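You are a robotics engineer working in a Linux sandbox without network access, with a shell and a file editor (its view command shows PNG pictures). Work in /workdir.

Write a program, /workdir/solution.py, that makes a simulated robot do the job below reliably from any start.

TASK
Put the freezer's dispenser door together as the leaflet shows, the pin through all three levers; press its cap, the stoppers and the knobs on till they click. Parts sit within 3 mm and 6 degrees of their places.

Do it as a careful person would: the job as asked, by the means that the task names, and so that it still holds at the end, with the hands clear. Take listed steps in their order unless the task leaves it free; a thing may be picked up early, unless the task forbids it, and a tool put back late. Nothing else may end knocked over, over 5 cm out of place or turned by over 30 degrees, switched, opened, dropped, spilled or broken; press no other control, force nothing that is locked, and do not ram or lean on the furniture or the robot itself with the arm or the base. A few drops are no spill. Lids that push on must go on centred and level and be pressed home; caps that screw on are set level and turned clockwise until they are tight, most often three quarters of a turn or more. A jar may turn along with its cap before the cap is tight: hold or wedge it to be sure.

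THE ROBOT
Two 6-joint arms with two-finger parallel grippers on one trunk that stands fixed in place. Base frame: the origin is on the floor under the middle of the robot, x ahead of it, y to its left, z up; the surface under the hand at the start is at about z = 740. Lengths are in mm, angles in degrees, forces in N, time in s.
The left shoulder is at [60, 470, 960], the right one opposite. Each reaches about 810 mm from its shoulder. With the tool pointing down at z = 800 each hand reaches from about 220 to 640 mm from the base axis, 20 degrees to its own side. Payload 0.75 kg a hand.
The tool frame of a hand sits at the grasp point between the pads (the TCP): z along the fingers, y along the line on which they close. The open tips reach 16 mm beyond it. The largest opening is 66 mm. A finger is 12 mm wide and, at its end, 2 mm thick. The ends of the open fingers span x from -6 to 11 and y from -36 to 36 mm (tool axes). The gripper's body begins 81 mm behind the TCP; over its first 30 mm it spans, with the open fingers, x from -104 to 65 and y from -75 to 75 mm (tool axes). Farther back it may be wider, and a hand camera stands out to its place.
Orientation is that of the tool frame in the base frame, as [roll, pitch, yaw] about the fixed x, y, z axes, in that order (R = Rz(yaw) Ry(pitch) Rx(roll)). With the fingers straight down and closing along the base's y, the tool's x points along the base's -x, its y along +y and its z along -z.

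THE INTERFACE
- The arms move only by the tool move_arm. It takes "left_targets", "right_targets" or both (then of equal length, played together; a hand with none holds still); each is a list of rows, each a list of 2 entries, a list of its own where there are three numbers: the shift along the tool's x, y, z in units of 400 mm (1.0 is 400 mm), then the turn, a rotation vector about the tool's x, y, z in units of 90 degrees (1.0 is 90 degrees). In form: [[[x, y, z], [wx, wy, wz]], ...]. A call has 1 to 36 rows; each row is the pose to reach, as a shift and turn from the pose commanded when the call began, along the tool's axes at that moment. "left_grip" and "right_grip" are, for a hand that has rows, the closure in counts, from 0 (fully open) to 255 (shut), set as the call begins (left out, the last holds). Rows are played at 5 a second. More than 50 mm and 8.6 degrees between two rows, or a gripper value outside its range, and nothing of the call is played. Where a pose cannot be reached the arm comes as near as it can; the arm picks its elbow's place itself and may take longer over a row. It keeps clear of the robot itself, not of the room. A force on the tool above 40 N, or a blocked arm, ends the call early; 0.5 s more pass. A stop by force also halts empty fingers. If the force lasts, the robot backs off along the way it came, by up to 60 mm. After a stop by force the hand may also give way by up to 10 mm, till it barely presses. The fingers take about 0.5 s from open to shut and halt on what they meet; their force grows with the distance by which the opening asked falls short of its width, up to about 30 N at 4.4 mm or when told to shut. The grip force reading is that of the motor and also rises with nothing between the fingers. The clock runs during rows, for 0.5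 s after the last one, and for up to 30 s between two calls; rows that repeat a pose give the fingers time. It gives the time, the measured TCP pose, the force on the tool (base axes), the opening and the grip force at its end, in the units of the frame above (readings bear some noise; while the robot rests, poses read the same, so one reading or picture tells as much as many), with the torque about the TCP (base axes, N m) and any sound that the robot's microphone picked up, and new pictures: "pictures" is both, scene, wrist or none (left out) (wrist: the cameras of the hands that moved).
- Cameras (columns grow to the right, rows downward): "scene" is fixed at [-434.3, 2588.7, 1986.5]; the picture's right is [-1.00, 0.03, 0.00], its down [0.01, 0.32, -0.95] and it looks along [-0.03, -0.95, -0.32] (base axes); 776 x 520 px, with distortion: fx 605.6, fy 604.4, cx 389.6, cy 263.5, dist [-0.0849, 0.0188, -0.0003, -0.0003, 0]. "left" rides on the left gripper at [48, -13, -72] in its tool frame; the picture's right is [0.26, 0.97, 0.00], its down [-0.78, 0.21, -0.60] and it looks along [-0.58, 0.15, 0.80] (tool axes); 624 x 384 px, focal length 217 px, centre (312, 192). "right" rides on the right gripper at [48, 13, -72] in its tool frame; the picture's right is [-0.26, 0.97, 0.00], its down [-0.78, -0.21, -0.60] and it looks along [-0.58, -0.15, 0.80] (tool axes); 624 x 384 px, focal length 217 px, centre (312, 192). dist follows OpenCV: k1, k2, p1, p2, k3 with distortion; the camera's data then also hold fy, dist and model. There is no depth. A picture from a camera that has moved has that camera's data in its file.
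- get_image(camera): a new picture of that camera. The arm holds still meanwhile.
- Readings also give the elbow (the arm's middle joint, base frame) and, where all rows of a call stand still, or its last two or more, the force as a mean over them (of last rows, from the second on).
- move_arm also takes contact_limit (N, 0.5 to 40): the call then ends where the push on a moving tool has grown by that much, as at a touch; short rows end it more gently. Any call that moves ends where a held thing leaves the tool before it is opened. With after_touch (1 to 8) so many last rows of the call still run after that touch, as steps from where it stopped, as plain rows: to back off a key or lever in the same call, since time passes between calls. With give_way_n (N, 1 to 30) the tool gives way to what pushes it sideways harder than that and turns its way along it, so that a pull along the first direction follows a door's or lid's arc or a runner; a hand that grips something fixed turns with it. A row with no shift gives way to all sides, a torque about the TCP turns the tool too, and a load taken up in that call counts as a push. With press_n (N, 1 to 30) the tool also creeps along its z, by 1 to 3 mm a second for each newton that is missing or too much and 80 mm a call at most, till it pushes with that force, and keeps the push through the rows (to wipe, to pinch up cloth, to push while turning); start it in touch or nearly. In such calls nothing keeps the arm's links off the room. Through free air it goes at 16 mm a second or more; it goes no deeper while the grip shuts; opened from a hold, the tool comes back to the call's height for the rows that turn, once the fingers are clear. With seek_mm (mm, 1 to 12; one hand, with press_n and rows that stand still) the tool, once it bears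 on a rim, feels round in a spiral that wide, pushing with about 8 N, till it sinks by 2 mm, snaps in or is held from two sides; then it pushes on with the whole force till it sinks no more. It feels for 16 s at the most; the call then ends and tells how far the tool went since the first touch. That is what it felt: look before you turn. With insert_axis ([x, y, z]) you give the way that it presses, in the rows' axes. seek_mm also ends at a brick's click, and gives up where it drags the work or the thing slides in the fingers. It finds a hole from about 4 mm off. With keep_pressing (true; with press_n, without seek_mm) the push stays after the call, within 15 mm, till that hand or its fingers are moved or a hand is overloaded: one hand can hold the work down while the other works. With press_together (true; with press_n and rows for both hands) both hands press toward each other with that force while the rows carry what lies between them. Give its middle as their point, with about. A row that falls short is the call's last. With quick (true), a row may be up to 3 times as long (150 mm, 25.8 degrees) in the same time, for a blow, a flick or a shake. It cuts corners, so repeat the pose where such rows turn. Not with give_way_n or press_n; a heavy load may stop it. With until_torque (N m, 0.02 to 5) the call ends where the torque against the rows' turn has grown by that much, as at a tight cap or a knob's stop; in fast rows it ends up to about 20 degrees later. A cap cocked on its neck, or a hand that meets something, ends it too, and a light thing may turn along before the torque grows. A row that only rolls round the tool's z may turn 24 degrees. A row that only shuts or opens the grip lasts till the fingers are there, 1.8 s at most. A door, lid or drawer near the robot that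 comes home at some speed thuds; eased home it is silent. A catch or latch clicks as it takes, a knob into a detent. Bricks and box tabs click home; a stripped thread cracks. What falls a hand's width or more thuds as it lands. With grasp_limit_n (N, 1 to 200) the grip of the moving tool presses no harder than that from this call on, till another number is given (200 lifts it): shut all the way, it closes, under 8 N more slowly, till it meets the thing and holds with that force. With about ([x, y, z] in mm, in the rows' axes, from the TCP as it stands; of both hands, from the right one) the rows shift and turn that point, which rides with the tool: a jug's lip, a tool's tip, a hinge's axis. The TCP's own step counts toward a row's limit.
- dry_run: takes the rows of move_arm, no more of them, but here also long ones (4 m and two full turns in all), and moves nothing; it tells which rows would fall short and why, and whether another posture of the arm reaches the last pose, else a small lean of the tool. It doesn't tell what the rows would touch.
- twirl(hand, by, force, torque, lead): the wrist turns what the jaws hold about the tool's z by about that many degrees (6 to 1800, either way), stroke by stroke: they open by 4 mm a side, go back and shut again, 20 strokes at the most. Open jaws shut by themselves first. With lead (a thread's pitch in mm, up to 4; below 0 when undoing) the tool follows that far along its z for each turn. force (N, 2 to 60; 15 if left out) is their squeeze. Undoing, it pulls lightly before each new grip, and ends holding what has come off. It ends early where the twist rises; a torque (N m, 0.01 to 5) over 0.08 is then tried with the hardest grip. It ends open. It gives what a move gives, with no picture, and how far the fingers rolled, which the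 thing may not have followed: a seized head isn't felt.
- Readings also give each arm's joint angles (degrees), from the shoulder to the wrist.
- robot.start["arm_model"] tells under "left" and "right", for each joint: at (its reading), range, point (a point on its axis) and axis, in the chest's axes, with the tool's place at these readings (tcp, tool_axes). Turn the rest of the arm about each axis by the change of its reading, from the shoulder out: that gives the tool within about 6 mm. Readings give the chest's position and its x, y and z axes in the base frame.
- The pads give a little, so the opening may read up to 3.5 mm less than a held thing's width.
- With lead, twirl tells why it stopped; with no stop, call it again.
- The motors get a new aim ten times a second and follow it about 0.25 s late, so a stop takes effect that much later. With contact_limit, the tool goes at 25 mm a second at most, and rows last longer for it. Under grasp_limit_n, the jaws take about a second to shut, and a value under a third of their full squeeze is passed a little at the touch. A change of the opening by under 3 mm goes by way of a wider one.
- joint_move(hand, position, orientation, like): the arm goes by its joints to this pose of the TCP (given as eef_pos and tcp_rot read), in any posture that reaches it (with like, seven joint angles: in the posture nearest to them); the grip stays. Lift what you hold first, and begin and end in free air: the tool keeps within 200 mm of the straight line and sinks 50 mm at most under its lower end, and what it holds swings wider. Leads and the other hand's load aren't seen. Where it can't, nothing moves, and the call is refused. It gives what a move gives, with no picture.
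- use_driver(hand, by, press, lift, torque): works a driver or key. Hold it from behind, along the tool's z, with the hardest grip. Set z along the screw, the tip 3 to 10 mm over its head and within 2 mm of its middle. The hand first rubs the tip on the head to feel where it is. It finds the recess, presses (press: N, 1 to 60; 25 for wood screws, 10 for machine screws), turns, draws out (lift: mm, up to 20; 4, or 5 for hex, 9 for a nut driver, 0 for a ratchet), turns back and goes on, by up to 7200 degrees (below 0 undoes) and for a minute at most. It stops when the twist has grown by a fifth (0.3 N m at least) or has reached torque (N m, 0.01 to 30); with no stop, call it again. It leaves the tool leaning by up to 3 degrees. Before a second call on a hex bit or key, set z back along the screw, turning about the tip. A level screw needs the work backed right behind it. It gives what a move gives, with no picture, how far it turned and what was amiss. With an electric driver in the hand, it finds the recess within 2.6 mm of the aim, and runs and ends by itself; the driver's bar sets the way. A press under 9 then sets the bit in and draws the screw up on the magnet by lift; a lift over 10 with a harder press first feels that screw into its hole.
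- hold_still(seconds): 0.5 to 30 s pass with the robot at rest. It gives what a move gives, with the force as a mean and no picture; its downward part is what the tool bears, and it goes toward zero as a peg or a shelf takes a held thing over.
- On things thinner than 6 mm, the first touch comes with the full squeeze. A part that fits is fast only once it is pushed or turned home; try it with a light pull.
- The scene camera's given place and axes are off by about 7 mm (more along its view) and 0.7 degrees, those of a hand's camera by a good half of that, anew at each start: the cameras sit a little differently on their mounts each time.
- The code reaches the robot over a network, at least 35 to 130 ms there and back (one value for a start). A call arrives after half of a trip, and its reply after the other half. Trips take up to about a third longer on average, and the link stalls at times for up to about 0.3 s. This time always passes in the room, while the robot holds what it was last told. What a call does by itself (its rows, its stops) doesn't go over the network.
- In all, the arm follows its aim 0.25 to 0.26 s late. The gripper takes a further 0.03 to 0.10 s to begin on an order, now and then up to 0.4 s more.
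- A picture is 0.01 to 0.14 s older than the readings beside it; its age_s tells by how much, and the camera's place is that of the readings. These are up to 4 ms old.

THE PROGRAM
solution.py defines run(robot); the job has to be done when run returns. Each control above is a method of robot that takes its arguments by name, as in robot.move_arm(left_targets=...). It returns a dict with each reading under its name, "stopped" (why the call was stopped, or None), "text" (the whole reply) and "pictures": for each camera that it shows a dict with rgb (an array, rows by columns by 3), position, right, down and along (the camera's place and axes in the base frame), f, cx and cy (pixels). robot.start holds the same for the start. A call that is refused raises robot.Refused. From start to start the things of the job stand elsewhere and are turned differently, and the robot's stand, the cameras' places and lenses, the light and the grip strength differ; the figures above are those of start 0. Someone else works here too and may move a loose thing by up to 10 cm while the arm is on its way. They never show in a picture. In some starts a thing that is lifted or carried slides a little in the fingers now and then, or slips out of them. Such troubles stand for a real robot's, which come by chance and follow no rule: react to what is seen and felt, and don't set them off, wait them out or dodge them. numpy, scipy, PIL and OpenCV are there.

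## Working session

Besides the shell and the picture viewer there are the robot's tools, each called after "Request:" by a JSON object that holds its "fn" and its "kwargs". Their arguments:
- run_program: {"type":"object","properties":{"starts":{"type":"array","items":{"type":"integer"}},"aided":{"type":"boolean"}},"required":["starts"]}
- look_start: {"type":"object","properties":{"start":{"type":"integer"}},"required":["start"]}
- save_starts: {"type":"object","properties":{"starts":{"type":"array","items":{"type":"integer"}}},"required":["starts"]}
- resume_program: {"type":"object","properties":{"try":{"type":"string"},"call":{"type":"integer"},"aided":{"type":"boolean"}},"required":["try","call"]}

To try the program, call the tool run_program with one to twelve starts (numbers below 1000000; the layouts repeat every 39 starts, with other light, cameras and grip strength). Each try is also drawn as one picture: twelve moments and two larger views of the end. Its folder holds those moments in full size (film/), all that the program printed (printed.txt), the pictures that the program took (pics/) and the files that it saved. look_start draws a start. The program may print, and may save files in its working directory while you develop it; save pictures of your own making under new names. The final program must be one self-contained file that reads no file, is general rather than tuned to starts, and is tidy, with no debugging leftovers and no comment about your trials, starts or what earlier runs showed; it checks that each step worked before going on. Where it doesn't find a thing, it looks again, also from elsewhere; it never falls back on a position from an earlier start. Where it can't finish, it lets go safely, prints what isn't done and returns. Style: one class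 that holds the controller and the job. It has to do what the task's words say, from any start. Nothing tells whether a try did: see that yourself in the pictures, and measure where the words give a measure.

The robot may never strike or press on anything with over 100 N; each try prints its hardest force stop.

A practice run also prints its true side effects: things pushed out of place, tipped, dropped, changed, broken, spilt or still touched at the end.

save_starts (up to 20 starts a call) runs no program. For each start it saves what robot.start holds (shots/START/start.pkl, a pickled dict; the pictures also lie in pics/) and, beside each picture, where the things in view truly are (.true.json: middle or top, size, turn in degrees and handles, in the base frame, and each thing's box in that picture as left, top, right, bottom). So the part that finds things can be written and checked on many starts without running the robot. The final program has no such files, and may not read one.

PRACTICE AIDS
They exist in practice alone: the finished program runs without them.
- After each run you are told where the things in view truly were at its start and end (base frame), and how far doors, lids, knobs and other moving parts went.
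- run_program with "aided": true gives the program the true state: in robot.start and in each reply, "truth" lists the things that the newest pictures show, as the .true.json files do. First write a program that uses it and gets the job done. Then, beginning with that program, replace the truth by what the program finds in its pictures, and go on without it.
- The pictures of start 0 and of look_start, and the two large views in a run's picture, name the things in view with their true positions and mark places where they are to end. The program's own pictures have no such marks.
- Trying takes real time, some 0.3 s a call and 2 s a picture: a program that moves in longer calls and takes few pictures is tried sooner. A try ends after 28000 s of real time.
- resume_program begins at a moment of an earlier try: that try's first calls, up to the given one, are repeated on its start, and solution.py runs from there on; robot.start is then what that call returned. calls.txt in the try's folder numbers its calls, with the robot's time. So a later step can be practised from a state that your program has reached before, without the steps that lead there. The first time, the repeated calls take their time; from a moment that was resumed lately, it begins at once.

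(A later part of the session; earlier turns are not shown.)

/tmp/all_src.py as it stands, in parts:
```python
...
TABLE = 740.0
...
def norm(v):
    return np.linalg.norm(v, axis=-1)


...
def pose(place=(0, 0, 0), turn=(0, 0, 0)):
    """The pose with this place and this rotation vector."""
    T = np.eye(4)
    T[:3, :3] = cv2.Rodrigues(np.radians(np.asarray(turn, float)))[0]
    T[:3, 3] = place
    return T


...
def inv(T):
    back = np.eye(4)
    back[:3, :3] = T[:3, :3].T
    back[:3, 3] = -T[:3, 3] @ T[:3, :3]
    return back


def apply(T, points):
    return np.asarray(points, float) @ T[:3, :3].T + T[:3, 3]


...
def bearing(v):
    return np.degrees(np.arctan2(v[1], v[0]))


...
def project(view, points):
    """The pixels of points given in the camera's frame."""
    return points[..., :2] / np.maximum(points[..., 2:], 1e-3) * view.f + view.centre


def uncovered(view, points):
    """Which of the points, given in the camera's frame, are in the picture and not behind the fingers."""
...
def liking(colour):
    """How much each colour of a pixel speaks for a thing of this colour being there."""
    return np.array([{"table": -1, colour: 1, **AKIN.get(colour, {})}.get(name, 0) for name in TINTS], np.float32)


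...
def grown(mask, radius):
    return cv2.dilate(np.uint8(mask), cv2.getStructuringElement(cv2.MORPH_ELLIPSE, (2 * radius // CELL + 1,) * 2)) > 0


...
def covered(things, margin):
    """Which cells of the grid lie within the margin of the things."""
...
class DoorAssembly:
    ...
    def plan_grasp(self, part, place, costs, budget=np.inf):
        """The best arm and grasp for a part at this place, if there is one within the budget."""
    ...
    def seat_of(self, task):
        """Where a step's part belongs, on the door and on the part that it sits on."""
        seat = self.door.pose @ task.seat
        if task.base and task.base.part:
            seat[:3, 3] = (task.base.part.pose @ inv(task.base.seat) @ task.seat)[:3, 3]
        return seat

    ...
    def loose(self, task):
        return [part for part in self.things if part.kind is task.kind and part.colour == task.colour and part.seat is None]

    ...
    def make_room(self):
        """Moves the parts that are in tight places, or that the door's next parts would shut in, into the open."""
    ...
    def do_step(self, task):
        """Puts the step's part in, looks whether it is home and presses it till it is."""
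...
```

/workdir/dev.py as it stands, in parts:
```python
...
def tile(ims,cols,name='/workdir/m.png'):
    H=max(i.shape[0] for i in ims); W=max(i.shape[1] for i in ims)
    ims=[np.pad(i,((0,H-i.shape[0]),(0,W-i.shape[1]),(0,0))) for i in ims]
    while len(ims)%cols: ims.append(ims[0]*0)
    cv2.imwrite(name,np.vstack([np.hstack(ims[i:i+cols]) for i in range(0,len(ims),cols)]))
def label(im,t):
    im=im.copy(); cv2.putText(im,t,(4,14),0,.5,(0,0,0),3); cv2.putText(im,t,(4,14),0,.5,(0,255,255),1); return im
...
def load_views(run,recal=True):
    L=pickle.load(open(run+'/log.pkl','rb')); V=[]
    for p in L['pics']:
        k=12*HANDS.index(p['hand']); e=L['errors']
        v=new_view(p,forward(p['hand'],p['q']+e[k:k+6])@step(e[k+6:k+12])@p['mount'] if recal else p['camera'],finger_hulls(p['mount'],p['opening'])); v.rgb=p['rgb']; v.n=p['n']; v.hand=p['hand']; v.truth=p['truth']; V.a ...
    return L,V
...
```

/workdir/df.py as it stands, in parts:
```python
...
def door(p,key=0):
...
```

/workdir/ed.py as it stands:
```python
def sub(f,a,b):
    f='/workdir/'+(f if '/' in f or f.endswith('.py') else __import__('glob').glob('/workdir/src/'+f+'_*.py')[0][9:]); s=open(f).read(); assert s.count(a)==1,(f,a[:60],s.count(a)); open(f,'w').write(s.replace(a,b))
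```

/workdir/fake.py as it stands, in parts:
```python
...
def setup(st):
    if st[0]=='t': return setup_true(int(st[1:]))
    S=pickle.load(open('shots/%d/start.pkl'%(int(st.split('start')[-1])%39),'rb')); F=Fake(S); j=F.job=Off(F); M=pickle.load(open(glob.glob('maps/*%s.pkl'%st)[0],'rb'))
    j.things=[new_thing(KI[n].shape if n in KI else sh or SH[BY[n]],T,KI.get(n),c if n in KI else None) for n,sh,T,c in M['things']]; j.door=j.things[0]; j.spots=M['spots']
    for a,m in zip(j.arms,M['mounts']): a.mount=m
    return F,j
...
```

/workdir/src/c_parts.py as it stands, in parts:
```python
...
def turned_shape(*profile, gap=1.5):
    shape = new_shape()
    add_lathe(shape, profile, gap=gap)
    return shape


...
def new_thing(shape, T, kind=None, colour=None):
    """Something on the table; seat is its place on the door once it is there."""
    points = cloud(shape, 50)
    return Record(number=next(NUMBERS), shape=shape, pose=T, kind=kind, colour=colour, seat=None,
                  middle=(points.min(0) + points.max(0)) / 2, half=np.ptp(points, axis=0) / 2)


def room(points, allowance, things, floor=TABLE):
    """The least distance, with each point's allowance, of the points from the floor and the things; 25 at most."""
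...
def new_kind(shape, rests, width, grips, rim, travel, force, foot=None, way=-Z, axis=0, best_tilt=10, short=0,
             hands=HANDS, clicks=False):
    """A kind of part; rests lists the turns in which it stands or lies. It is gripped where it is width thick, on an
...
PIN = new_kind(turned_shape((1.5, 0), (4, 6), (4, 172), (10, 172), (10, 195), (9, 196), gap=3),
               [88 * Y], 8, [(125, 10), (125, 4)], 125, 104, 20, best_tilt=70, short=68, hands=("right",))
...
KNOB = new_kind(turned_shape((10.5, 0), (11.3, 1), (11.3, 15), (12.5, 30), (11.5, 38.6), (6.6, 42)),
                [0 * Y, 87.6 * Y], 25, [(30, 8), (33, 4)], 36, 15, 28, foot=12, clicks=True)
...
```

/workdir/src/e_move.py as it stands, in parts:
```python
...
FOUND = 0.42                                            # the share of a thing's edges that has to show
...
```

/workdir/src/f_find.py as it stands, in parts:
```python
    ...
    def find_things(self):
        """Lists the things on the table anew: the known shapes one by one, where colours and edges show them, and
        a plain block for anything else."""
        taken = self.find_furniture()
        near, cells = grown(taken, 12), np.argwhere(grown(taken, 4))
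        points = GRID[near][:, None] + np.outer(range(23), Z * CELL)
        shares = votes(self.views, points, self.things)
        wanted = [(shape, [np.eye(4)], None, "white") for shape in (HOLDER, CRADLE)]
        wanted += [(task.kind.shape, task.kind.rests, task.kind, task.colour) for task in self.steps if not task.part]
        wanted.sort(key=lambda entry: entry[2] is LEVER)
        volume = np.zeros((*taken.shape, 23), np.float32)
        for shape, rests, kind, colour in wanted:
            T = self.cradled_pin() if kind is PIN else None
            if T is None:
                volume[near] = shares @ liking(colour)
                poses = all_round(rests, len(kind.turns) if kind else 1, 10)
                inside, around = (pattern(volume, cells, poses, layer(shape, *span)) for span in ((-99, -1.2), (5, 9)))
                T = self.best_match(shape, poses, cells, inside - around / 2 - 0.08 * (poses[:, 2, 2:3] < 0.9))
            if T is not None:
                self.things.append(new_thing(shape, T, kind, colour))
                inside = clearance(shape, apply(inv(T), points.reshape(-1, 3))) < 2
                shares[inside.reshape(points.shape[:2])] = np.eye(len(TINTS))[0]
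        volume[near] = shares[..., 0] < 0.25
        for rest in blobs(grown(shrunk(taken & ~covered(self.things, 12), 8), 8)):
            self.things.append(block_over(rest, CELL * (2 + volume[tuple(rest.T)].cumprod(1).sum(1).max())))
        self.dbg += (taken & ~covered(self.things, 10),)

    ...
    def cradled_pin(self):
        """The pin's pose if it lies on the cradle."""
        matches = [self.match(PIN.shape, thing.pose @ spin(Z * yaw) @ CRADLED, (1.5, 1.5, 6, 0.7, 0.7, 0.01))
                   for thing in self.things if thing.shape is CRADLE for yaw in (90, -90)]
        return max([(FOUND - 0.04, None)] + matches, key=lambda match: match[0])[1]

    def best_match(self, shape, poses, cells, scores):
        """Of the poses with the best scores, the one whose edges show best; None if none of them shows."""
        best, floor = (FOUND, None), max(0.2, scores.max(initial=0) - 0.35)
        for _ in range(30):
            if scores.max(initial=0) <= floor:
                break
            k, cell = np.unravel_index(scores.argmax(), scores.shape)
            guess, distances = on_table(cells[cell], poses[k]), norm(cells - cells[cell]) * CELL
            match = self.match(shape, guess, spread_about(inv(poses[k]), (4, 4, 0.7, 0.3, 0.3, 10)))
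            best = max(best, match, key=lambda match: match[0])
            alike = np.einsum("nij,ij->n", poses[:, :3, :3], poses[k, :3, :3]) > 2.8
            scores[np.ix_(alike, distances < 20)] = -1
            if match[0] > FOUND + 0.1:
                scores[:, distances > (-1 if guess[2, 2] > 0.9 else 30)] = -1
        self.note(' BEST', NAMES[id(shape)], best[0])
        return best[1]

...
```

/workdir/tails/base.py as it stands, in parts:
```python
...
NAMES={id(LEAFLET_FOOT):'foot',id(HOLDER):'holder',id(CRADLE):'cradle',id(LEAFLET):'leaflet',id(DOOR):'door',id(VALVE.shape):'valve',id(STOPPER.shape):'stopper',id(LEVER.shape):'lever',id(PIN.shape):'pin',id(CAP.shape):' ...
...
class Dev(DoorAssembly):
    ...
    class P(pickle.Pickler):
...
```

Request:
{"fn": "run_program", "kwargs": {"starts": [56,91,86,80], "aided": true}}

```text
start 56: the program ran to its end; ended at 550 s after 227 calls; force stops 0; side effects: none; picture: runs/025_start56/film.png
truly, at the start (base frame, mm): draw valve middle [270.0, 239.0, 784.0], turned 131.0 degrees; draw lever middle [304.0, -69.0, 785.0], turned 56.0 degrees; twist valve middle [498.0, 12.0, 784.0], turned 139.0 degrees; draw lever middle [283.0, 104.0, 785.0], turned 25.0 degrees; draw valve middle [290.0, 296.0, 784.0], turned 83.0 degrees; draw lever middle [334.0, 235.0, 785.0], turned 34.0 degrees; pivot pin middle [295.0, -226.0, 762.0], turned 0.0 degrees; lever knob middle [525.0, -414.0, 761.0], turned 32.0 degrees; lever knob middle [524.0, -66.0, 761.0], turned -131.0 degrees; lever knob middle [521.0, -247.0, 761.0], turned 133.0 degrees; prime stopper middle [586.0, -169.0, 764.0], turned -74.0 degrees; prime stopper middle [355.0, -290.0, 764.0], turned -28.0 degrees; pin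 cap middle [536.0, 139.0, 752.0], turned 23.0 degrees; dispenser door middle [419.0, 0.0, 809.0], turned -90.0 degrees; leaflet middle [742.0, 26.0, 873.0], turned -94.0 degrees
truly, at the end (base frame, mm): draw valve middle [746.0, 531.0, 753.0], turned 78.0 degrees; draw lever middle [304.0, -69.0, 785.0], turned 56.0 degrees; twist valve middle [498.0, 12.0, 784.0], turned 139.0 degrees; draw lever middle [283.0, 104.0, 785.0], turned 25.0 degrees; draw valve middle [290.0, 296.0, 784.0], turned 83.0 degrees; draw lever middle [362.0, 559.0, 785.0], turned 52.0 degrees; pivot pin middle [295.0, -226.0, 762.0], turned 0.0 degrees; lever knob middle [406.0, -459.0, 752.0], turned 95.0 degrees; lever knob middle [524.0, -66.0, 761.0], turned -131.0 degrees; lever knob middle [521.0, -247.0, 761.0], turned 133.0 degrees; prime stopper middle [586.0, -169.0, 764.0], turned -74.0 degrees; prime stopper middle [382.0, -547.0, 764.0], turned 31.0 degrees; pin cap middle [575.0, 172.0, 752.0], turned 111.0 degrees; dispenser door middle [419.0, 0.0, 809.0], turned -90.0 degrees; leaflet middle [742.0, 26.0, 873.0], turned -94.0 degrees
tumble 0 RuntimeError('there is no room to set the part down')
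tumble 4 RuntimeError('there is no room to set the part down')
[100] TUMBLED cream [ 391.  -448.   750.9] [1. 0. 0.]
[142] TUMBLED red [ 388. -544.  788.] [ 0.  0. -1.]
[169] TUMBLED white [791.  526.9 752.6] [-1.   0.2  0. ]
[227] FOUND door(425,2) leaf(652,44) foot(652,44) bloc(728,-582) hold(451,-258) crad(302,-234) valv(293,298) valv(503,14) valv(792,526L) stop(592,-166) stop(389,-546U) pin(302,-126) cap(580,175) knob(392,-458L) knob(530,-64) knob(527,-245) leve(322,-76) leve(377,552) leve(294,91)
calls 227 pics 59 cpu 519

start 91: the program ran to its end; ended at 656 s after 280 calls; force stops 0; side effects: none; picture: runs/025_start91/film.png
truly, at the start (base frame, mm): draw valve middle [645.0, 170.0, 784.0], turned 7.0 degrees; draw lever middle [442.0, 198.0, 785.0], turned 136.0 degrees; twist valve middle [468.0, 389.0, 784.0], turned 43.0 degrees; draw lever middle [305.0, 340.0, 785.0], turned 67.0 degrees; draw valve middle [533.0, 172.0, 784.0], turned -18.0 degrees; draw lever middle [603.0, 271.0, 785.0], turned 16.0 degrees; pivot pin middle [295.0, -276.0, 762.0], turned 0.0 degrees; lever knob middle [575.0, -189.0, 761.0], turned -144.0 degrees; lever knob middle [539.0, 91.0, 761.0], turned -44.0 degrees; lever knob middle [453.0, -428.0, 761.0], turned -34.0 degrees; prime stopper middle [349.0, -268.0, 764.0], turned 40.0 degrees; prime stopper middle [598.0, -365.0, 764.0], turned 89.0 degrees; pin cap middle [536.0, -62.0, 752.0], turned -89.0 degrees; dispenser door middle [419.0, -50.0, 809.0], turned -90.0 degrees
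truly, at the end (base frame, mm): 
tumble 0 RuntimeError('there is no room to set the part down')
[119] TUMBLED cream [ 412. -544.  782.] [ 0.  0. -1.]
[147] TUMBLED red [ 558.5 -112.4  744.5] [-0.1 -1.   0.1]
[188] TUMBLED white [268. 416. 828.] [ 0.  0. -1.]
[213] TUMBLED steel [430.6 280.2 782.9] [-0.5 -0.8 -0.4]
[280] FOUND door(423,-50) leaf(644,-168) foot(644,-168) bloc(720,-636) hold(448,-310) crad(298,-285) valv(268,415U) valv(473,389) valv(648,169) stop(601,-366) stop(558,-114L) pin(298,-178) cap(315,152) knob(412,-545U) knob(542,91) knob(456,-429) leve(324,334) leve(611,255) bloc(410,240)
calls 280 pics 77 cpu 591

start 86: the program ran to its end; ended at 514 s after 236 calls; force stops 0; side effects: none; picture: runs/025_start86/film.png
truly, at the start (base frame, mm): draw valve middle [250.0, 27.0, 784.0], turned 53.0 degrees; draw lever middle [617.0, 396.0, 785.0], turned -115.0 degrees; twist valve middle [349.0, 307.0, 784.0], turned 154.0 degrees; draw lever middle [307.0, 210.0, 785.0], turned 179.0 degrees; draw valve middle [241.0, 309.0, 784.0], turned 80.0 degrees; draw lever middle [427.0, 243.0, 785.0], turned -14.0 degrees; pivot pin middle [295.0, -176.0, 762.0], turned 0.0 degrees; lever knob middle [445.0, -342.0, 761.0], turned -32.0 degrees; lever knob middle [529.0, -36.0, 761.0], turned -149.0 degrees; lever knob middle [511.0, -178.0, 761.0], turned 109.0 degrees; prime stopper middle [504.0, -135.0, 764.0], turned 26.0 degrees; prime stopper middle [382.0, -309.0, 764.0], turned -116.0 degrees; dispenser door middle [419.0, 50.0, 809.0], turned -90.0 degrees; leaflet middle [703.0, 92.0, 873.0], turned -85.0 degrees
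truly, at the end (base frame, mm): 
tumble 0 RuntimeError('there is no room to set the part down')
tumble 1 RuntimeError("the part isn't where it was")
tumble 2 RuntimeError('there is no room to set the part down')
tumble 4 RuntimeError('there is no room to set the part down')
[177] TUMBLED white [268. 488. 828.] [ 0.  0. -1.]
[236] FOUND door(418,55) leaf(604,92) foot(604,92) bloc(726,-528) hold(446,-205) crad(297,-184) valv(249,30) valv(345,312) valv(268,488U) stop(505,-130) stop(268,-439L) pin(295,-76) cap(652,536) knob(494,-388) knob(529,-30) knob(512,-173) leve(396,475) leve(420,233) leve(304,230)
calls 236 pics 68 cpu 291

start 80: the program ran to its end; ended at 549 s after 239 calls; force stops 0; side effects: none; picture: runs/025_start80/film.png
truly, at the start (base frame, mm): draw valve middle [482.0, 220.0, 784.0], turned -81.0 degrees; draw lever middle [402.0, 162.0, 785.0], turned 23.0 degrees; twist valve middle [506.0, 97.0, 784.0], turned -53.0 degrees; draw lever middle [325.0, -63.0, 785.0], turned -138.0 degrees; draw valve middle [287.0, 191.0, 784.0], turned -78.0 degrees; draw lever middle [587.0, 205.0, 785.0], turned -152.0 degrees; pivot pin middle [345.0, -326.0, 762.0], turned 0.0 degrees; lever knob middle [600.0, -216.0, 761.0], turned -10.0 degrees; lever knob middle [394.0, -399.0, 761.0], turned -172.0 degrees; lever knob middle [433.0, -325.0, 761.0], turned -45.0 degrees; prime stopper middle [577.0, -18.0, 764.0], turned -101.0 degrees; pin cap middle [306.0, 49.0, 752.0], turned -111.0 degrees; dispenser door middle [469.0, -100.0, 809.0], turned -90.0 degrees; leaflet middle [775.0, -184.0, 873.0], turned -80.0 degrees
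truly, at the end (base frame, mm): draw valve middle [482.0, 220.0, 784.0], turned -81.0 degrees; draw lever middle [360.0, 415.0, 785.0], turned 126.0 degrees; twist valve middle [506.0, 97.0, 784.0], turned -53.0 degrees; draw lever middle [325.0, -63.0, 785.0], turned -138.0 degrees; draw lever middle [587.0, 205.0, 785.0], turned -152.0 degrees; pivot pin middle [345.0, -326.0, 762.0], turned 0.0 degrees; lever knob middle [387.0, -496.0, 752.0], turned -90.0 degrees; lever knob middle [394.0, -399.0, 761.0], turned -172.0 degrees; lever knob middle [433.0, -325.0, 761.0], turned -45.0 degrees; prime stopper middle [577.0, -18.0, 764.0], turned -101.0 degrees; dispenser door middle [469.0, -100.0, 809.0], turned -90.0 degrees; leaflet middle [775.0, -184.0, 873.0], turned -80.0 degrees
tumble 0 RuntimeError('there is no room to set the part down')
tumble 3 RuntimeError('the part slipped out of the fingers')
tumble 4 RuntimeError('there is no room to set the part down')
[96] TUMBLED cream [ 367.  -496.   750.9] [1. 0. 0.]
[141] TUMBLED red [ 316. -568.  788.] [ 0.  0. -1.]
[239] FOUND door(472,-100) leaf(680,-196) foot(680,-196) bloc(750,-680) hold(497,-360) crad(348,-336) valv(292,194) valv(508,97) valv(485,220) stop(580,-18) stop(316,-567U) pin(347,-228) cap(652,392) knob(369,-496L) knob(396,-399) knob(435,-325) leve(377,424) leve(584,218) leve(316,-50)
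calls 239 pics 71 cpu 362
```

```bash
cd /workdir && cat > cv2_.py <<'EOF'
# cv2_.py RUN x y z FROM TO [n half]: crops round a point from the best views between two calls
from dev import *
L,V=load_views(glob.glob('runs/*'+sys.argv[1])[0]); P=np.array(list(map(float,sys.argv[2:5]))); a,b=map(int,sys.argv[5:7]); ims=[]; half=float(sys.argv[8]) if len(sys.argv)>8 else 70
for v in sorted([v for v in V if a<=v.n<=b],key=lambda v:norm(v.camera[:3,3]-P)):
    l=apply(inv(v.camera),P[None])
    if uncovered(v,l)[0]:
        c=project(v,l)[0]; r=v.f*half/l[0,2]; M=np.array([[-r/160,0,c[0]+r],[0,-r/160,c[1]+r]])
        ims.append(label(cv2.warpAffine(v.rgb[:,:,::-1].copy(),M,(320,320),flags=cv2.WARP_INVERSE_MAP|cv2.INTER_CUBIC),'%d %s %d'%(v.n,v.hand,norm(l[0]))))
tile(ims[:int(sys.argv[7]) if len(sys.argv)>7 else 8],4)
print([t for T in L['truth'][-30:] for t in T or () if norm(t['centre']-P)<60][-1:])
EOF
OMP_NUM_THREADS=1 python cv2_.py 025_start91 410 240 755 214 999 4 80; grep -A14 "leve" runs/025_start91/notes.txt | grep -E "cand lever|BEST lever" | tail -12 | cut -c1-160
```

```text
[]
[280]    cand lever [ 286.2 -295.   782.4] -0.36 0.24 0.25 479.6 0.8
[280]    cand lever [428.5 259.7 739.9] 1.0 0.05 0.06 902.68 0.93
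[280]    cand lever [401.4 229.5 739.4] 1.0 0.09 0.1 858.22 1.39
[280]    cand lever [ 304.3 -252.3  782.6] -0.36 0.25 0.26 552.39 23.14
[280]    cand lever [433.5 285.5 752.6] -0.19 0.26 0.28 814.99 2.6
[280]    cand lever [ 303.2 -332.   750.4] -0.0 0.19 0.19 602.54 0.21
[280]    cand lever [ 432.5 -307.   782.6] -0.36 0.17 0.18 650.33 0.56
[280]    cand lever [ 289.1 -297.7  753.7] -0.19 0.19 0.2 460.57 0.31
[280]    cand lever [ 289.2 -260.8  750.6] 0.0 0.18 0.19 677.86 0.2
[280]    cand lever [424.3 268.6 739.4] 1.0 0.06 0.07 803.47 0.48
[280]    cand lever [ 303.8 -275.2  750.7] 0.0 0.08 0.08 633.75 0.2
[280]  BEST lever 0.42
```

View /workdir/m.png

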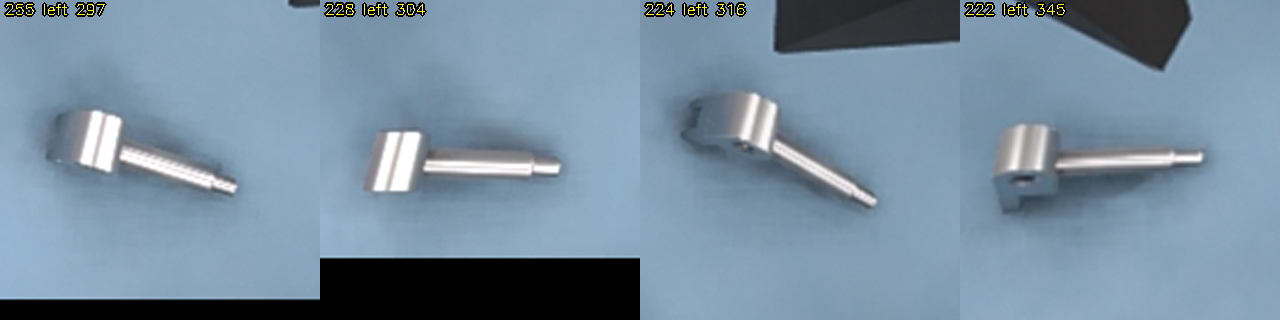

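```bash
cd /workdir && cat ft.py; grep -E "cand lever|BEST lever" runs/025_start91/notes.txt | grep "^\[280" | cut -c1-160 | tail -45 | head -36
```

```text
# offline finder test on picture logs
from dev import *
exec(open('tails/base.py').read())
import os
class Off(DoorAssembly):
    def __init__(s,L):
        s.things,s.sightings,s.views=[],[],[]; s.steps=leaflet_steps(); s.door=None; s.errors,s.covariance=np.zeros(len(DOUBT)),np.diag(DOUBT**2); s.notes=[]
        s.left,s.right=s.arms=[Record(hand=h,mount=[p['mount'] for p in L['pics'] if p['hand']==h][0],slack=np.eye(4),offsets=slice(12*k,12*k+6),tweak=slice(12*k+6,12*k+12),held=None) for k,h in enumerate(HANDS)]
    def note(s,*a): s.notes.append(' '.join(str(round(float(x),2)) if isinstance(x,(float,np.floating)) else str(x) for x in a))
    def add(s,p):
        arm=s.arms[HANDS.index(p['hand'])]; v=s.view_of(arm,p,p['q'],p['opening']); arm.opening=p['opening']; s.views.append(v); return v
import dev
NAMES={id(LEAFLET_FOOT):'foot',id(HOLDER):'holder',id(CRADLE):'cradle',id(LEAFLET):'leaflet',id(DOOR):'door',id(VALVE.shape):'valve',id(STOPPER.shape):'stopper',id(LEVER.shape):'lever',id(PIN.shape):'pin',id(CAP.shape):'cap',id(KNOB.shape):'knob'}
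dev.NAMES=NAMES
def plan_view(j):
    bare,taken,top=j.dbg[:3]; im=np.dstack([bare*255]*3).astype(np.uint8); im[taken]=(0,0,160); im[~top]//=2
    if len(j.dbg)>3: im[j.dbg[3]]=(255,0,255)
    im=cv2.resize(im,None,fx=2,fy=2,interpolation=0); px=lambda P:((P[:,:2]-GRID[0,0,:2])/CELL*2+1)[:,::-1].round().astype(np.int32)
    for t in j.things: cv2.polylines(im,[cv2.convexHull(px(apply(t.pose,cloud(t.shape,50))))],True,(0,200,0),1)
    for p in px(j.spots): cv2.circle(im,tuple(p),1,(255,100,0),-1)
    return im[::-1,::-1].copy()
def compare(j,TH):
    out=[]; used=set()
    for t in TH:
        c=[f for f in j.things if f.shape is t.shape and (t.kind is KNOB or f.colour==t.colour or not t.kind)]
        f=min(c,key=lambda f:norm(apply(f.pose,f.middle)-apply(t.pose,t.middle)),default=None); nm=NAMES[id(t.shape)]
        if f is None: out.append('MISS '+nm); continue
        used.add(f.number); d=norm(apply(f.pose,f.middle)-apply(t.pose,t.middle)); ax=0 if t.kind is LEVER or not t.kind else 2; a=between(f.pose[:3,ax],t.pose[:3,ax]); a=min(a,180-a) if not t.kind else a
        out.append('%s%s%.0f'%('BAD ' if d>8 or a>10 else '',nm[:2],d)+('/%.0f'%a if a>2 else ''))
    out+=['EXTRA %s %s %s'%(NAMES.get(id(f.shape),'block'),f.pose[:2,3].round(),(f.half*2).round()) for f in j.things[1:] if f.number not in used and f.seat is None and f.shape is not LEAFLET_FOOT]
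    return ' '.join(out)
if __name__=='__main__':
  ims=[]
  for run in sys.argv[1:]:
    L=pickle.load(open(glob.glob('runs/*'+run)[0]+'/log.pkl','rb')); L['pics']=L['pics'][:24]; j=Off(L); t0=time.time()
    for p in L['pics'][:14]: j.add(p)
    cache='/tmp/ft_%s.pkl'%run; t1=t0
    if os.path.exists(cache):
        j.errors,j.door_guess,j.left.mount,j.right.mount=pickle.load(open(cache,'rb')); j.door=new_thing(DOOR,j.door_guess@step(j.errors[-6:])); j.things=[j.door]; j.views=[]
        for p in L['pics']: j.add(p)
    else:
        for arm in j.arms: arm.mount=pose(np.array([48,-13*SIDE[arm.hand],-72])-arm.mount[:3,3])@arm.mount; j.fit_mount(arm)
        j.notes=[]; ok=j.find_door(); t1=time.time()
        for p in L['pics'][14:24]: j.sight_door(j.add(p))
        pickle.dump((j.errors,j.door_guess,j.left.mount,j.right.mount),open(cache,'wb'))
    t2=time.time(); j.find_things(); T=Record(robot=Record(truth=[p['truth'] for p in L['pics']]),things=[],steps=leaflet_steps()); true_parts(T); true_leaflet(T)
    print(run,compare(j,T.things),'| %.0f %.0f %.0f s'%(t1-t0,t2-t1,time.time()-t2),flush=True); ims.append(label(plan_view(j),run))
    print('    ',*[n.split()[1][:2]+n.split()[2] for n in j.notes if 'BEST' in n],j.notes[0])
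    open('/tmp/ft_%s.txt'%run,'w').write('\n'.join(j.notes)); pickle.dump([(NAMES[id(t.shape)],apply(t.pose,t.middle),t.pose) for t in T.things],open('/tmp/ft_%s.tr'%run,'wb'))
    pickle.dump(dict(things=[(NAMES.get(id(t.shape)),t.shape if id(t.shape) not in NAMES else None,t.pose,t.colour) for t in j.things],spots=j.spots,errors=j.errors,mounts=[a.mount for a in j.arms]),open('/workdir/maps/%s.pkl'%run,'wb'))
    if os.environ.get('DBG'): print('\n'.join(j.notes))
  tile(ims,min(2,len(ims)),os.environ.get('OUT','m.png'))
[280]    cand lever [417.8 256.7 739.6] 1.0 0.14 0.17 816.21 0.16
[280]    cand lever [ 287.7 -306.7  783. ] -0.36 0.3 0.31 626.14 0.24
[280]    cand lever [416.1 254.2 739.6] 1.0 0.07 0.08 821.71 0.27
[280]    cand lever [610.8 254.6 740.6] 1.0 0.45 0.46 738.64 30.14
[280]    cand lever [621.3 250.7 751.1] -0.0 0.12 0.12 914.32 0.7
[280]    cand lever [608.3 254.3 740.2] 1.0 0.27 0.28 749.1 30.71
[280]    cand lever [424.8 258.7 739.5] 1.0 0.09 0.1 905.36 0.65
[280]    cand lever [ 287.8 -270.1  782.5] -0.36 0.27 0.28 588.24 0.64
[280]    cand lever [614.5 246.9 751.5] -0.0 0.13 0.13 815.42 8.98
[280]    cand lever [620.6 245.1 749.4] 0.0 0.13 0.14 895.36 5.82
[280]    cand lever [607.6 250.5 750.3] -0.0 0.14 0.16 789.68 1.46
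[280]    cand lever [ 288.2 -325.9  782.8] -0.36 0.29 0.28 500.45 0.18
[280]    cand lever [601.3 259.8 740.3] 1.0 0.19 0.2 639.2 41.54
[280]  BEST lever 0.52
[280]    cand lever [429.8 279.1 783.4] -0.36 0.35 0.37 775.39 1.12
[280]    cand lever [424.7 266.9 753.6] -0.19 0.17 0.19 809.44 0.57
[280]    cand lever [401.7 214.5 739.3] 1.0 0.17 0.19 819.95 19.96
[280]    cand lever [ 286.4 -254.9  782.4] -0.36 0.29 0.3 649.97 0.9
[280]    cand lever [421.  246.7 739.4] 1.0 0.16 0.17 845.6 13.02
[280]    cand lever [ 286.4 -276.2  782.3] -0.36 0.28 0.29 579.72 1.43
[280]    cand lever [419.5 259.9 739.3] 1.0 0.16 0.16 835.12 0.38
[280]    cand lever [417.8 256.7 739.6] 1.0 0.14 0.17 816.21 0.16
[280]    cand lever [ 287.7 -306.7  783. ] -0.36 0.3 0.31 626.14 0.24
[280]    cand lever [416.1 254.2 739.6] 1.0 0.07 0.08 821.71 0.27
[280]    cand lever [424.8 258.7 739.5] 1.0 0.09 0.1 905.36 0.65
[280]    cand lever [ 287.8 -270.1  782.5] -0.36 0.27 0.28 588.24 0.64
[280]    cand lever [ 288.2 -325.9  782.8] -0.36 0.29 0.28 500.45 0.18
[280]    cand lever [ 289.5 -239.7  750.2] 0.0 0.2 0.21 688.34 0.65
[280]    cand lever [ 435.6 -272.2  782.6] -0.36 0.25 0.26 578.09 8.27
[280]    cand lever [ 303.8 -243.6  782.5] -0.36 0.26 0.28 523.9 11.56
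[280]    cand lever [ 288.9 -233.   782.8] -0.36 0.28 0.31 683.25 0.3
[280]    cand lever [ 289.2 -257.5  754. ] -0.19 0.27 0.27 642.16 0.5
[280]    cand lever [428.1 276.7 739.6] 1.0 0.2 0.22 887.69 1.49
[280]    cand lever [ 286.2 -295.   782.4] -0.36 0.24 0.25 479.6 0.8
[280]    cand lever [428.5 259.7 739.9] 1.0 0.05 0.06 902.68 0.93
[280]    cand lever [401.4 229.5 739.4] 1.0 0.09 0.1 858.22 1.39
```

```bash
cd /workdir && cat > /tmp/e1.py <<'EOF'
from ed import sub
sub('f', '''        near, cells = grown(taken, 12), np.argwhere(grown(taken, 4))
''','''        near = grown(taken, 12)
''')
sub('f', '''        for shape, rests, kind, colour in wanted:
            T = self.cradled_pin() if kind is PIN else None
            if T is None:
                volume[near] = shares @ liking(colour)
''','''        for least, (k, (shape, rests, kind, colour)) in itertools.product((FOUND, FOUND - 0.1), enumerate(wanted)):
            if k in found:
                continue
            T = self.cradled_pin() if kind is PIN else None
            if T is None:
                volume[near] = shares @ liking(colour)
                cells = np.argwhere(grown(taken, 4) & ~covered(self.things, 4 if least == FOUND else 16))
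''')
sub('f', "volume = np.zeros((*taken.shape, 23), np.float32)", "volume, found = np.zeros((*taken.shape, 23), np.float32), set()")
sub('f', "(poses[:, 2, 2:3] < 0.9))\n            if T is not None:\n", "(poses[:, 2, 2:3] < 0.9), least)\n            if T is not None:\n                found.add(k)\n")
sub('f', "def best_match(self, shape, poses, cells, scores):", "def best_match(self, shape, poses, cells, scores, least):")
sub('f', "best, floor = (FOUND, None),", "best, floor = (least, None),")
EOF
python /tmp/e1.py; cat > fl.py <<'EOF'
# fl.py MAP KIND...: offline planner test with tumbled parts
from fake import *
st=sys.argv[1]; rng=np.random.default_rng(int(os.environ.get('SEED',0)))
for name in sys.argv[2:]:
  for r in range(1,len(KI[name].rests)):
    for rep in range(int(os.environ.get('N',3))):
        F,j=setup(st); k=[i for i,t in enumerate(j.steps) if t.kind is KI[name]]; k=k[rep%len(k)]
        for task in j.steps[:k]:
            p=task.part=j.loose(task)[0]; p.seat=task.seat; p.pose=j.seat_of(task)
        task=j.steps[k]; L=j.loose(task); p=L[rng.integers(len(L))]; j.things=[t for t in j.things if t is p or not any(t is o for o in L)]
        while True:
            T=pose((*(p.pose[:2,3]+rng.normal(0,35,2)),TABLE),Z*rng.uniform(0,360))@p.kind.rests[r]
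            if room(apply(T,p.kind.cloud),0,[t for t in j.things if t is not p],0)>3: break
        p.pose=T; t0=time.time()
        try: j.make_room(); j.do_step(task); bad=''
        except RuntimeError as e: bad='!'+str(e)
        out=[]
        for l in j.notes:
            w=l.split()
            if w[1]=='PLAN': out.append('%s%s%.0f(t%.0f g%.0f)'%(w[2][0]*(w[2]!=task.colour),w[3][0].upper(),float(w[4]),float(w[w.index('tilt')+1]),float(w[w.index('gap')+1])))
            if w[1]=='RELAY': out.append('>'+w[-1]+'>')
        print(st,name,r,apply(T,p.middle)[:2].round(),'hd %.0f'%bearing(T[:3,2]),*out,bad,'%.0fs'%(time.time()-t0),flush=True)
EOF
export OMP_NUM_THREADS=1; (timeout 560 python fl.py start34 valve stopper knob > /tmp/f1.txt 2>&1 & timeout 560 python fl.py start34 cap pin lever > /tmp/f2.txt 2>&1; wait; cat /tmp/f1.txt /tmp/f2.txt)
```

```text
start34 valve 1 [492. 114.] hd 6 L17(t5 g8) >1.0> R1(t20 g25)  13s
start34 valve 1 [576.  16.] hd -142 R11(t23 g11) >1.0> R0(t10 g25)  36s
start34 valve 1 [530.  67.] hd -23 L13(t31 g5) >0.0> L16(t40 g6) >1.0> R0(t10 g25)  118s
start34 valve 2 [475.  93.] hd -51 L15(t40 g25) >0.0> R9(t40 g6)  55s
start34 valve 2 [587. -40.] hd 63 R16(t40 g25) >0.0> R8(t40 g6)  54s
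start34 valve 2 [477.  80.] hd 108 L15(t40 g25) >0.0> R9(t40 g6)  19s
start34 stopper 1 [ 512. -357.] hd -119 R13(t12 g9) >1.0> R1(t10 g25)  14s
start34 stopper 1 [ 364. -380.] hd -113 R11(t32 g8)  10s
start34 stopper 1 [ 524. -441.] hd 140 R19(t33 g6)  10s
start34 stopper 2 [ 409. -341.] hd 112 R20(t30 g7) !there is no room to set the part down 10s
start34 stopper 2 [ 367. -353.] hd -24 R20(t40 g7) >0.1> R10(t42 g7)  94s
start34 stopper 2 [ 569. -449.] hd 116 R20(t40 g7) >0.1> L9(t42 g7)  20s
start34 cap 1 [344. 117.] hd 15 L12(t40 g6)  11s
start34 cap 1 [343. 103.] hd -31 L13(t30 g7) >1.0> L3(t20 g10)  40s
start34 cap 1 [385. 155.] hd -164 L12(t40 g6)  10s
start34 cap 2 [295. 100.] hd 1 L19(t40 g9) >0.0> L12(t40 g6)  96s
start34 cap 2 [258. 114.] hd -97 L19(t40 g9) >0.0> L12(t40 g6)  94s
start34 cap 2 [314. 103.] hd -165 L19(t40 g9) >0.0> L12(t40 g6)  96s
start34 lever 1 [434. 147.] hd -45 L14(t20 g4) >1.0> L1(t20 g25)  12s
start34 lever 1 [418.  65.] hd 39 L13(t40 g3) >1.0> R0(t0 g12)  17s
```

```bash
cd /workdir && cat > /tmp/e1.py <<'EOF'
from ed import sub
sub('c', "6 + (tilt / 20 - 7)**2) for tilt in range(120, 171, 10)", "6 + ((tilt - 135) / 8)**2) for tilt in range(120, 171, 10)")
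sub('g', "uprightness=(1, 0)", "uprightness=(1, 0, -1)")
EOF
python /tmp/e1.py; cat > gm.py <<'EOF'
# gm.py MAP: where can a standing knob be gripped / a lever be held by its spigot, behind the door
from fake import *
for st in sys.argv[1:]:
    F,j=setup(st); c=j.door.pose[:3,3]
    print(st,c.round(),[(NAMES.get(id(t.shape),'b')[:4],(t.pose[:2,3]-c[:2]).round().tolist()) for t in j.things[1:] if t.pose[0,3]>c[0]+40 and abs(t.pose[1,3]-c[1])<300])
    j.things=[t for t in j.things if not t.kind]
    SP=new_kind(turned_shape((6,0),(6,75),(4,75),(4,90)),[0*Y],8,[(84,6)],86,1,1)
    for kind in (KNOB,SP):
        p=new_thing(kind.shape,None,kind); print('  y:',*['%4d'%y for y in range(180,-181,-30)])
        for x in (80,100,120,140,160):
            row=[]
            for y in range(180,-181,-30):
                p.pose=pose((c[0]+x,c[1]+y,TABLE))
                if kind is KNOB:
                    pl=j.plan_grasp(p,p.pose,kind.costs+[[0],[0]],25); row.append('%s%3.0f'%(pl.arm.hand[0],pl.cost) if pl else '   -')
                else:
                    s=''
                    for k in (0,1):
                        cs=kind.costs*0+[[0],[0]]; cs[1-k]=np.inf; pl=j.plan_grasp(p,p.pose,cs,9.4); s+='%s%1.0f'%(pl.arm.hand[0],pl.cost) if pl else ' -'
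                    row.append(s)
            print('%4d'%x,*row)
EOF
export OMP_NUM_THREADS=1; (timeout 560 python gm.py start15 start28 > /tmp/f1.txt 2>&1 & timeout 560 python gm.py start26 start19 > /tmp/f2.txt 2>&1; wait; cat /tmp/f1.txt /tmp/f2.txt)
```

```text
start15 [517.  52. 846.] [('leaf', [171.0, -56.0]), ('foot', [171.0, -56.0]), ('valv', [106.0, 276.0]), ('valv', [224.0, 236.0]), ('knob', [94.0, -63.0]), ('leve', [188.0, 184.0])]
  y:  180  150  120   90   60   30    0  -30  -60  -90 -120 -150 -180
  80 l  0 l  0 l  4 l 18    -    -    -    -    -    - r  9 r  2 r  0
 100 l  0 l  1 l  2 l  7    -    -    -    -    - r 15 r  4 r  2 r  1
 120 l  0 l  0 l  1 l  9    -    -    -    -    - r 22 r  6 r  2 r  1
 140 l  0 l  1 l  1 l  2 l  9    -    -    -    -    - r  7 r  7 r  7
 160 l  1 l  1 l  2 l  3 l  4    -    -    -    -    -    -    -    -
  y:  180  150  120   90   60   30    0  -30  -60  -90 -120 -150 -180
  80 l0 - l0 - l0 - l0 - l0 - l1 - l2 - l8 -  - -  -r2  -r0  -r0  -r0
 100 l0 - l0 - l0 - l0 - l0 - l0 - l1 - l5 -  -r4  -r1  -r0  -r0  -r0
 120 l0 - l0 - l0 - l0 - l0 - l0 - l1 - l3 - l6r2  -r0  -r0  -r0  -r0
 140 l0 - l0 - l0 - l0 - l0 - l0 - l1 - l3 - l5r4  -r1  -r0  -r0  -r0
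 160 l0 - l0 - l0 - l0 - l0 - l0 - l1 - l2 -  -r4  -r2  -r0  -r0  -r0
start28 [523.  47. 846.] [('leaf', [189.0, -39.0]), ('foot', [189.0, -39.0]), ('valv', [96.0, 290.0]), ('stop', [118.0, -60.0]), ('cap', [89.0, 233.0]), ('knob', [81.0, -207.0])]
  y:  180  150  120   90   60   30    0  -30  -60  -90 -120 -150 -180
  80 l  0 l  1 l  5 l 24    -    -    -    -    -    - r  9 r  2 r  0
 100 l  0 l  1 l  2 l  8    -    -    -    -    - r 15 r  4 r  2 r  1
 120 l  0 l  1 l  3 l 12    -    -    -    -    -    - r  7 r  3 r  1
 140 l  1 l  1 l  1 l  3    -    -    -    -    -    - r  7 r  3 r  2
 160 l  1 l  2 l  2 l  3 l  6    -    -    -    -    - r 10 r  5 r  5
  y:  180  150  120   90   60   30    0  -30  -60  -90 -120 -150 -180
  80 l0 - l0 - l0 - l0 - l0 - l1 - l4 -  - -  - -  -r2  -r0  -r0  -r0
 100 l0 - l0 - l0 - l0 - l0 - l0 - l3 - l9 -  -r5  -r1  -r0  -r0  -r0
 120 l0 - l0 - l0 - l0 - l0 - l0 - l2 - l5 - l7r3  -r0  -r0  -r0  -r0
 140 l0 - l0 - l0 - l0 - l0 - l0 - l1 - l4 - l7r5  -r1  -r0  -r0  -r0
 160 l0 - l0 - l0 - l0 - l0 - l1 - l2 - l4 -  - -  -r2  -r1  -r0  -r0
start26 [516. -45. 846.] [('leaf', [220.0, 81.0]), ('foot', [220.0, 81.0]), ('stop', [82.0, 72.0]), ('knob', [112.0, -62.0]), ('knob', [131.0, 1.0]), ('leve', [90.0, 284.0])]
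  y:  180  150  120   90   60   30    0  -30  -60  -90 -120 -150 -180
  80 l  0 l  1 l  8    -    -    -    -    -    - r 24 r  5 r  0 r  0
 100 l  1 l  1 l  4 l 13    -    -    -    - r 24 r  7 r  1 r  0 r  0
 120 l  1 l  2 l  6    -    -    -    -    -    - r 10 r  2 r  0 r  0
 140 l  2 l  3 l  6    -    -    -    -    - r 12 r  3 r  1 r  1 r  1
 160 l  3 l  4 l  7    -    -    -    -    - r  5 r  3 r  2 r  1 r  1
  y:  180  150  120   90   60   30    0  -30  -60  -90 -120 -150 -180
  80 l0 - l0 - l0 - l1 -  - -  - -  -r3  -r2  -r0  -r0  -r0  -r0  -r0
 100 l0 - l0 - l0 - l1 - l3 -  - -  -r2  -r0  -r0  -r0  -r0  -r0  -r0
 120 l0 - l0 - l0 - l0 - l1 - l9r5  -r3  -r0  -r0  -r0  -r0  -r0  -r0
 140 l0 - l0 - l0 - l0 - l3r7  -r4  -r2  -r0  -r0  -r0  -r0  -r0  -r0
 160 l0 - l0 - l0 - l2 - l3 -  -r3  -r1  -r0  -r0  -r0  -r0  -r0  -r0
start19 [524. -98. 846.] [('leaf', [228.0, 2.0]), ('foot', [228.0, 2.0]), ('valv', [109.0, 193.0]), ('stop', [86.0, -167.0]), ('knob', [159.0, -70.0]), ('knob', [131.0, 45.0]), ('leve', [130.0, 132.0])]
  y:  180  150  120   90   60   30    0  -30  -60  -90 -120 -150 -180
  80 l  1 l  2 l 13    -    -    -    -    -    - r 18 r  4 r  0 r  0
 100 l  2 l  4 l  8    -    -    -    -    - r 24 r  6 r  1 r  0 r  0
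 120 l  3 l  5 l 12    -    -    -    -    - r 11 r  8 r  0 r  0 r  0
 140 l  5 l  7    -    -    -    -    - r  8 r  7 r  1 r  1 r  1 r  0
 160 l  7 l 13    -    -    -    - r 10 r  4 r  2 r  2 r  1 r  1 r  1
  y:  180  150  120   90   60   30    0  -30  -60  -90 -120 -150 -180
  80 l0 - l0 - l0 - l5 -  -r6  -r2  -r1  -r0  -r0  -r0  -r0  -r0  -r0
 100 l0 - l0 - l0 - l4 -  -r5  -r1  -r0  -r0  -r0  -r0  -r0  -r0  -r0
 120 l0 - l0 - l1 - l4r4  -r2  -r1  -r0  -r0  -r0  -r0  -r0  -r0  -r0
 140 l0 - l0 - l2 - l7r5  -r1  -r1  -r0  -r0  -r0  -r0  -r0  -r0  -r0
 160 l0 - l1 - l4 -  - -  -r2  -r1  -r0  -r0  -r0  -r0  -r0  -r0  -r0
```

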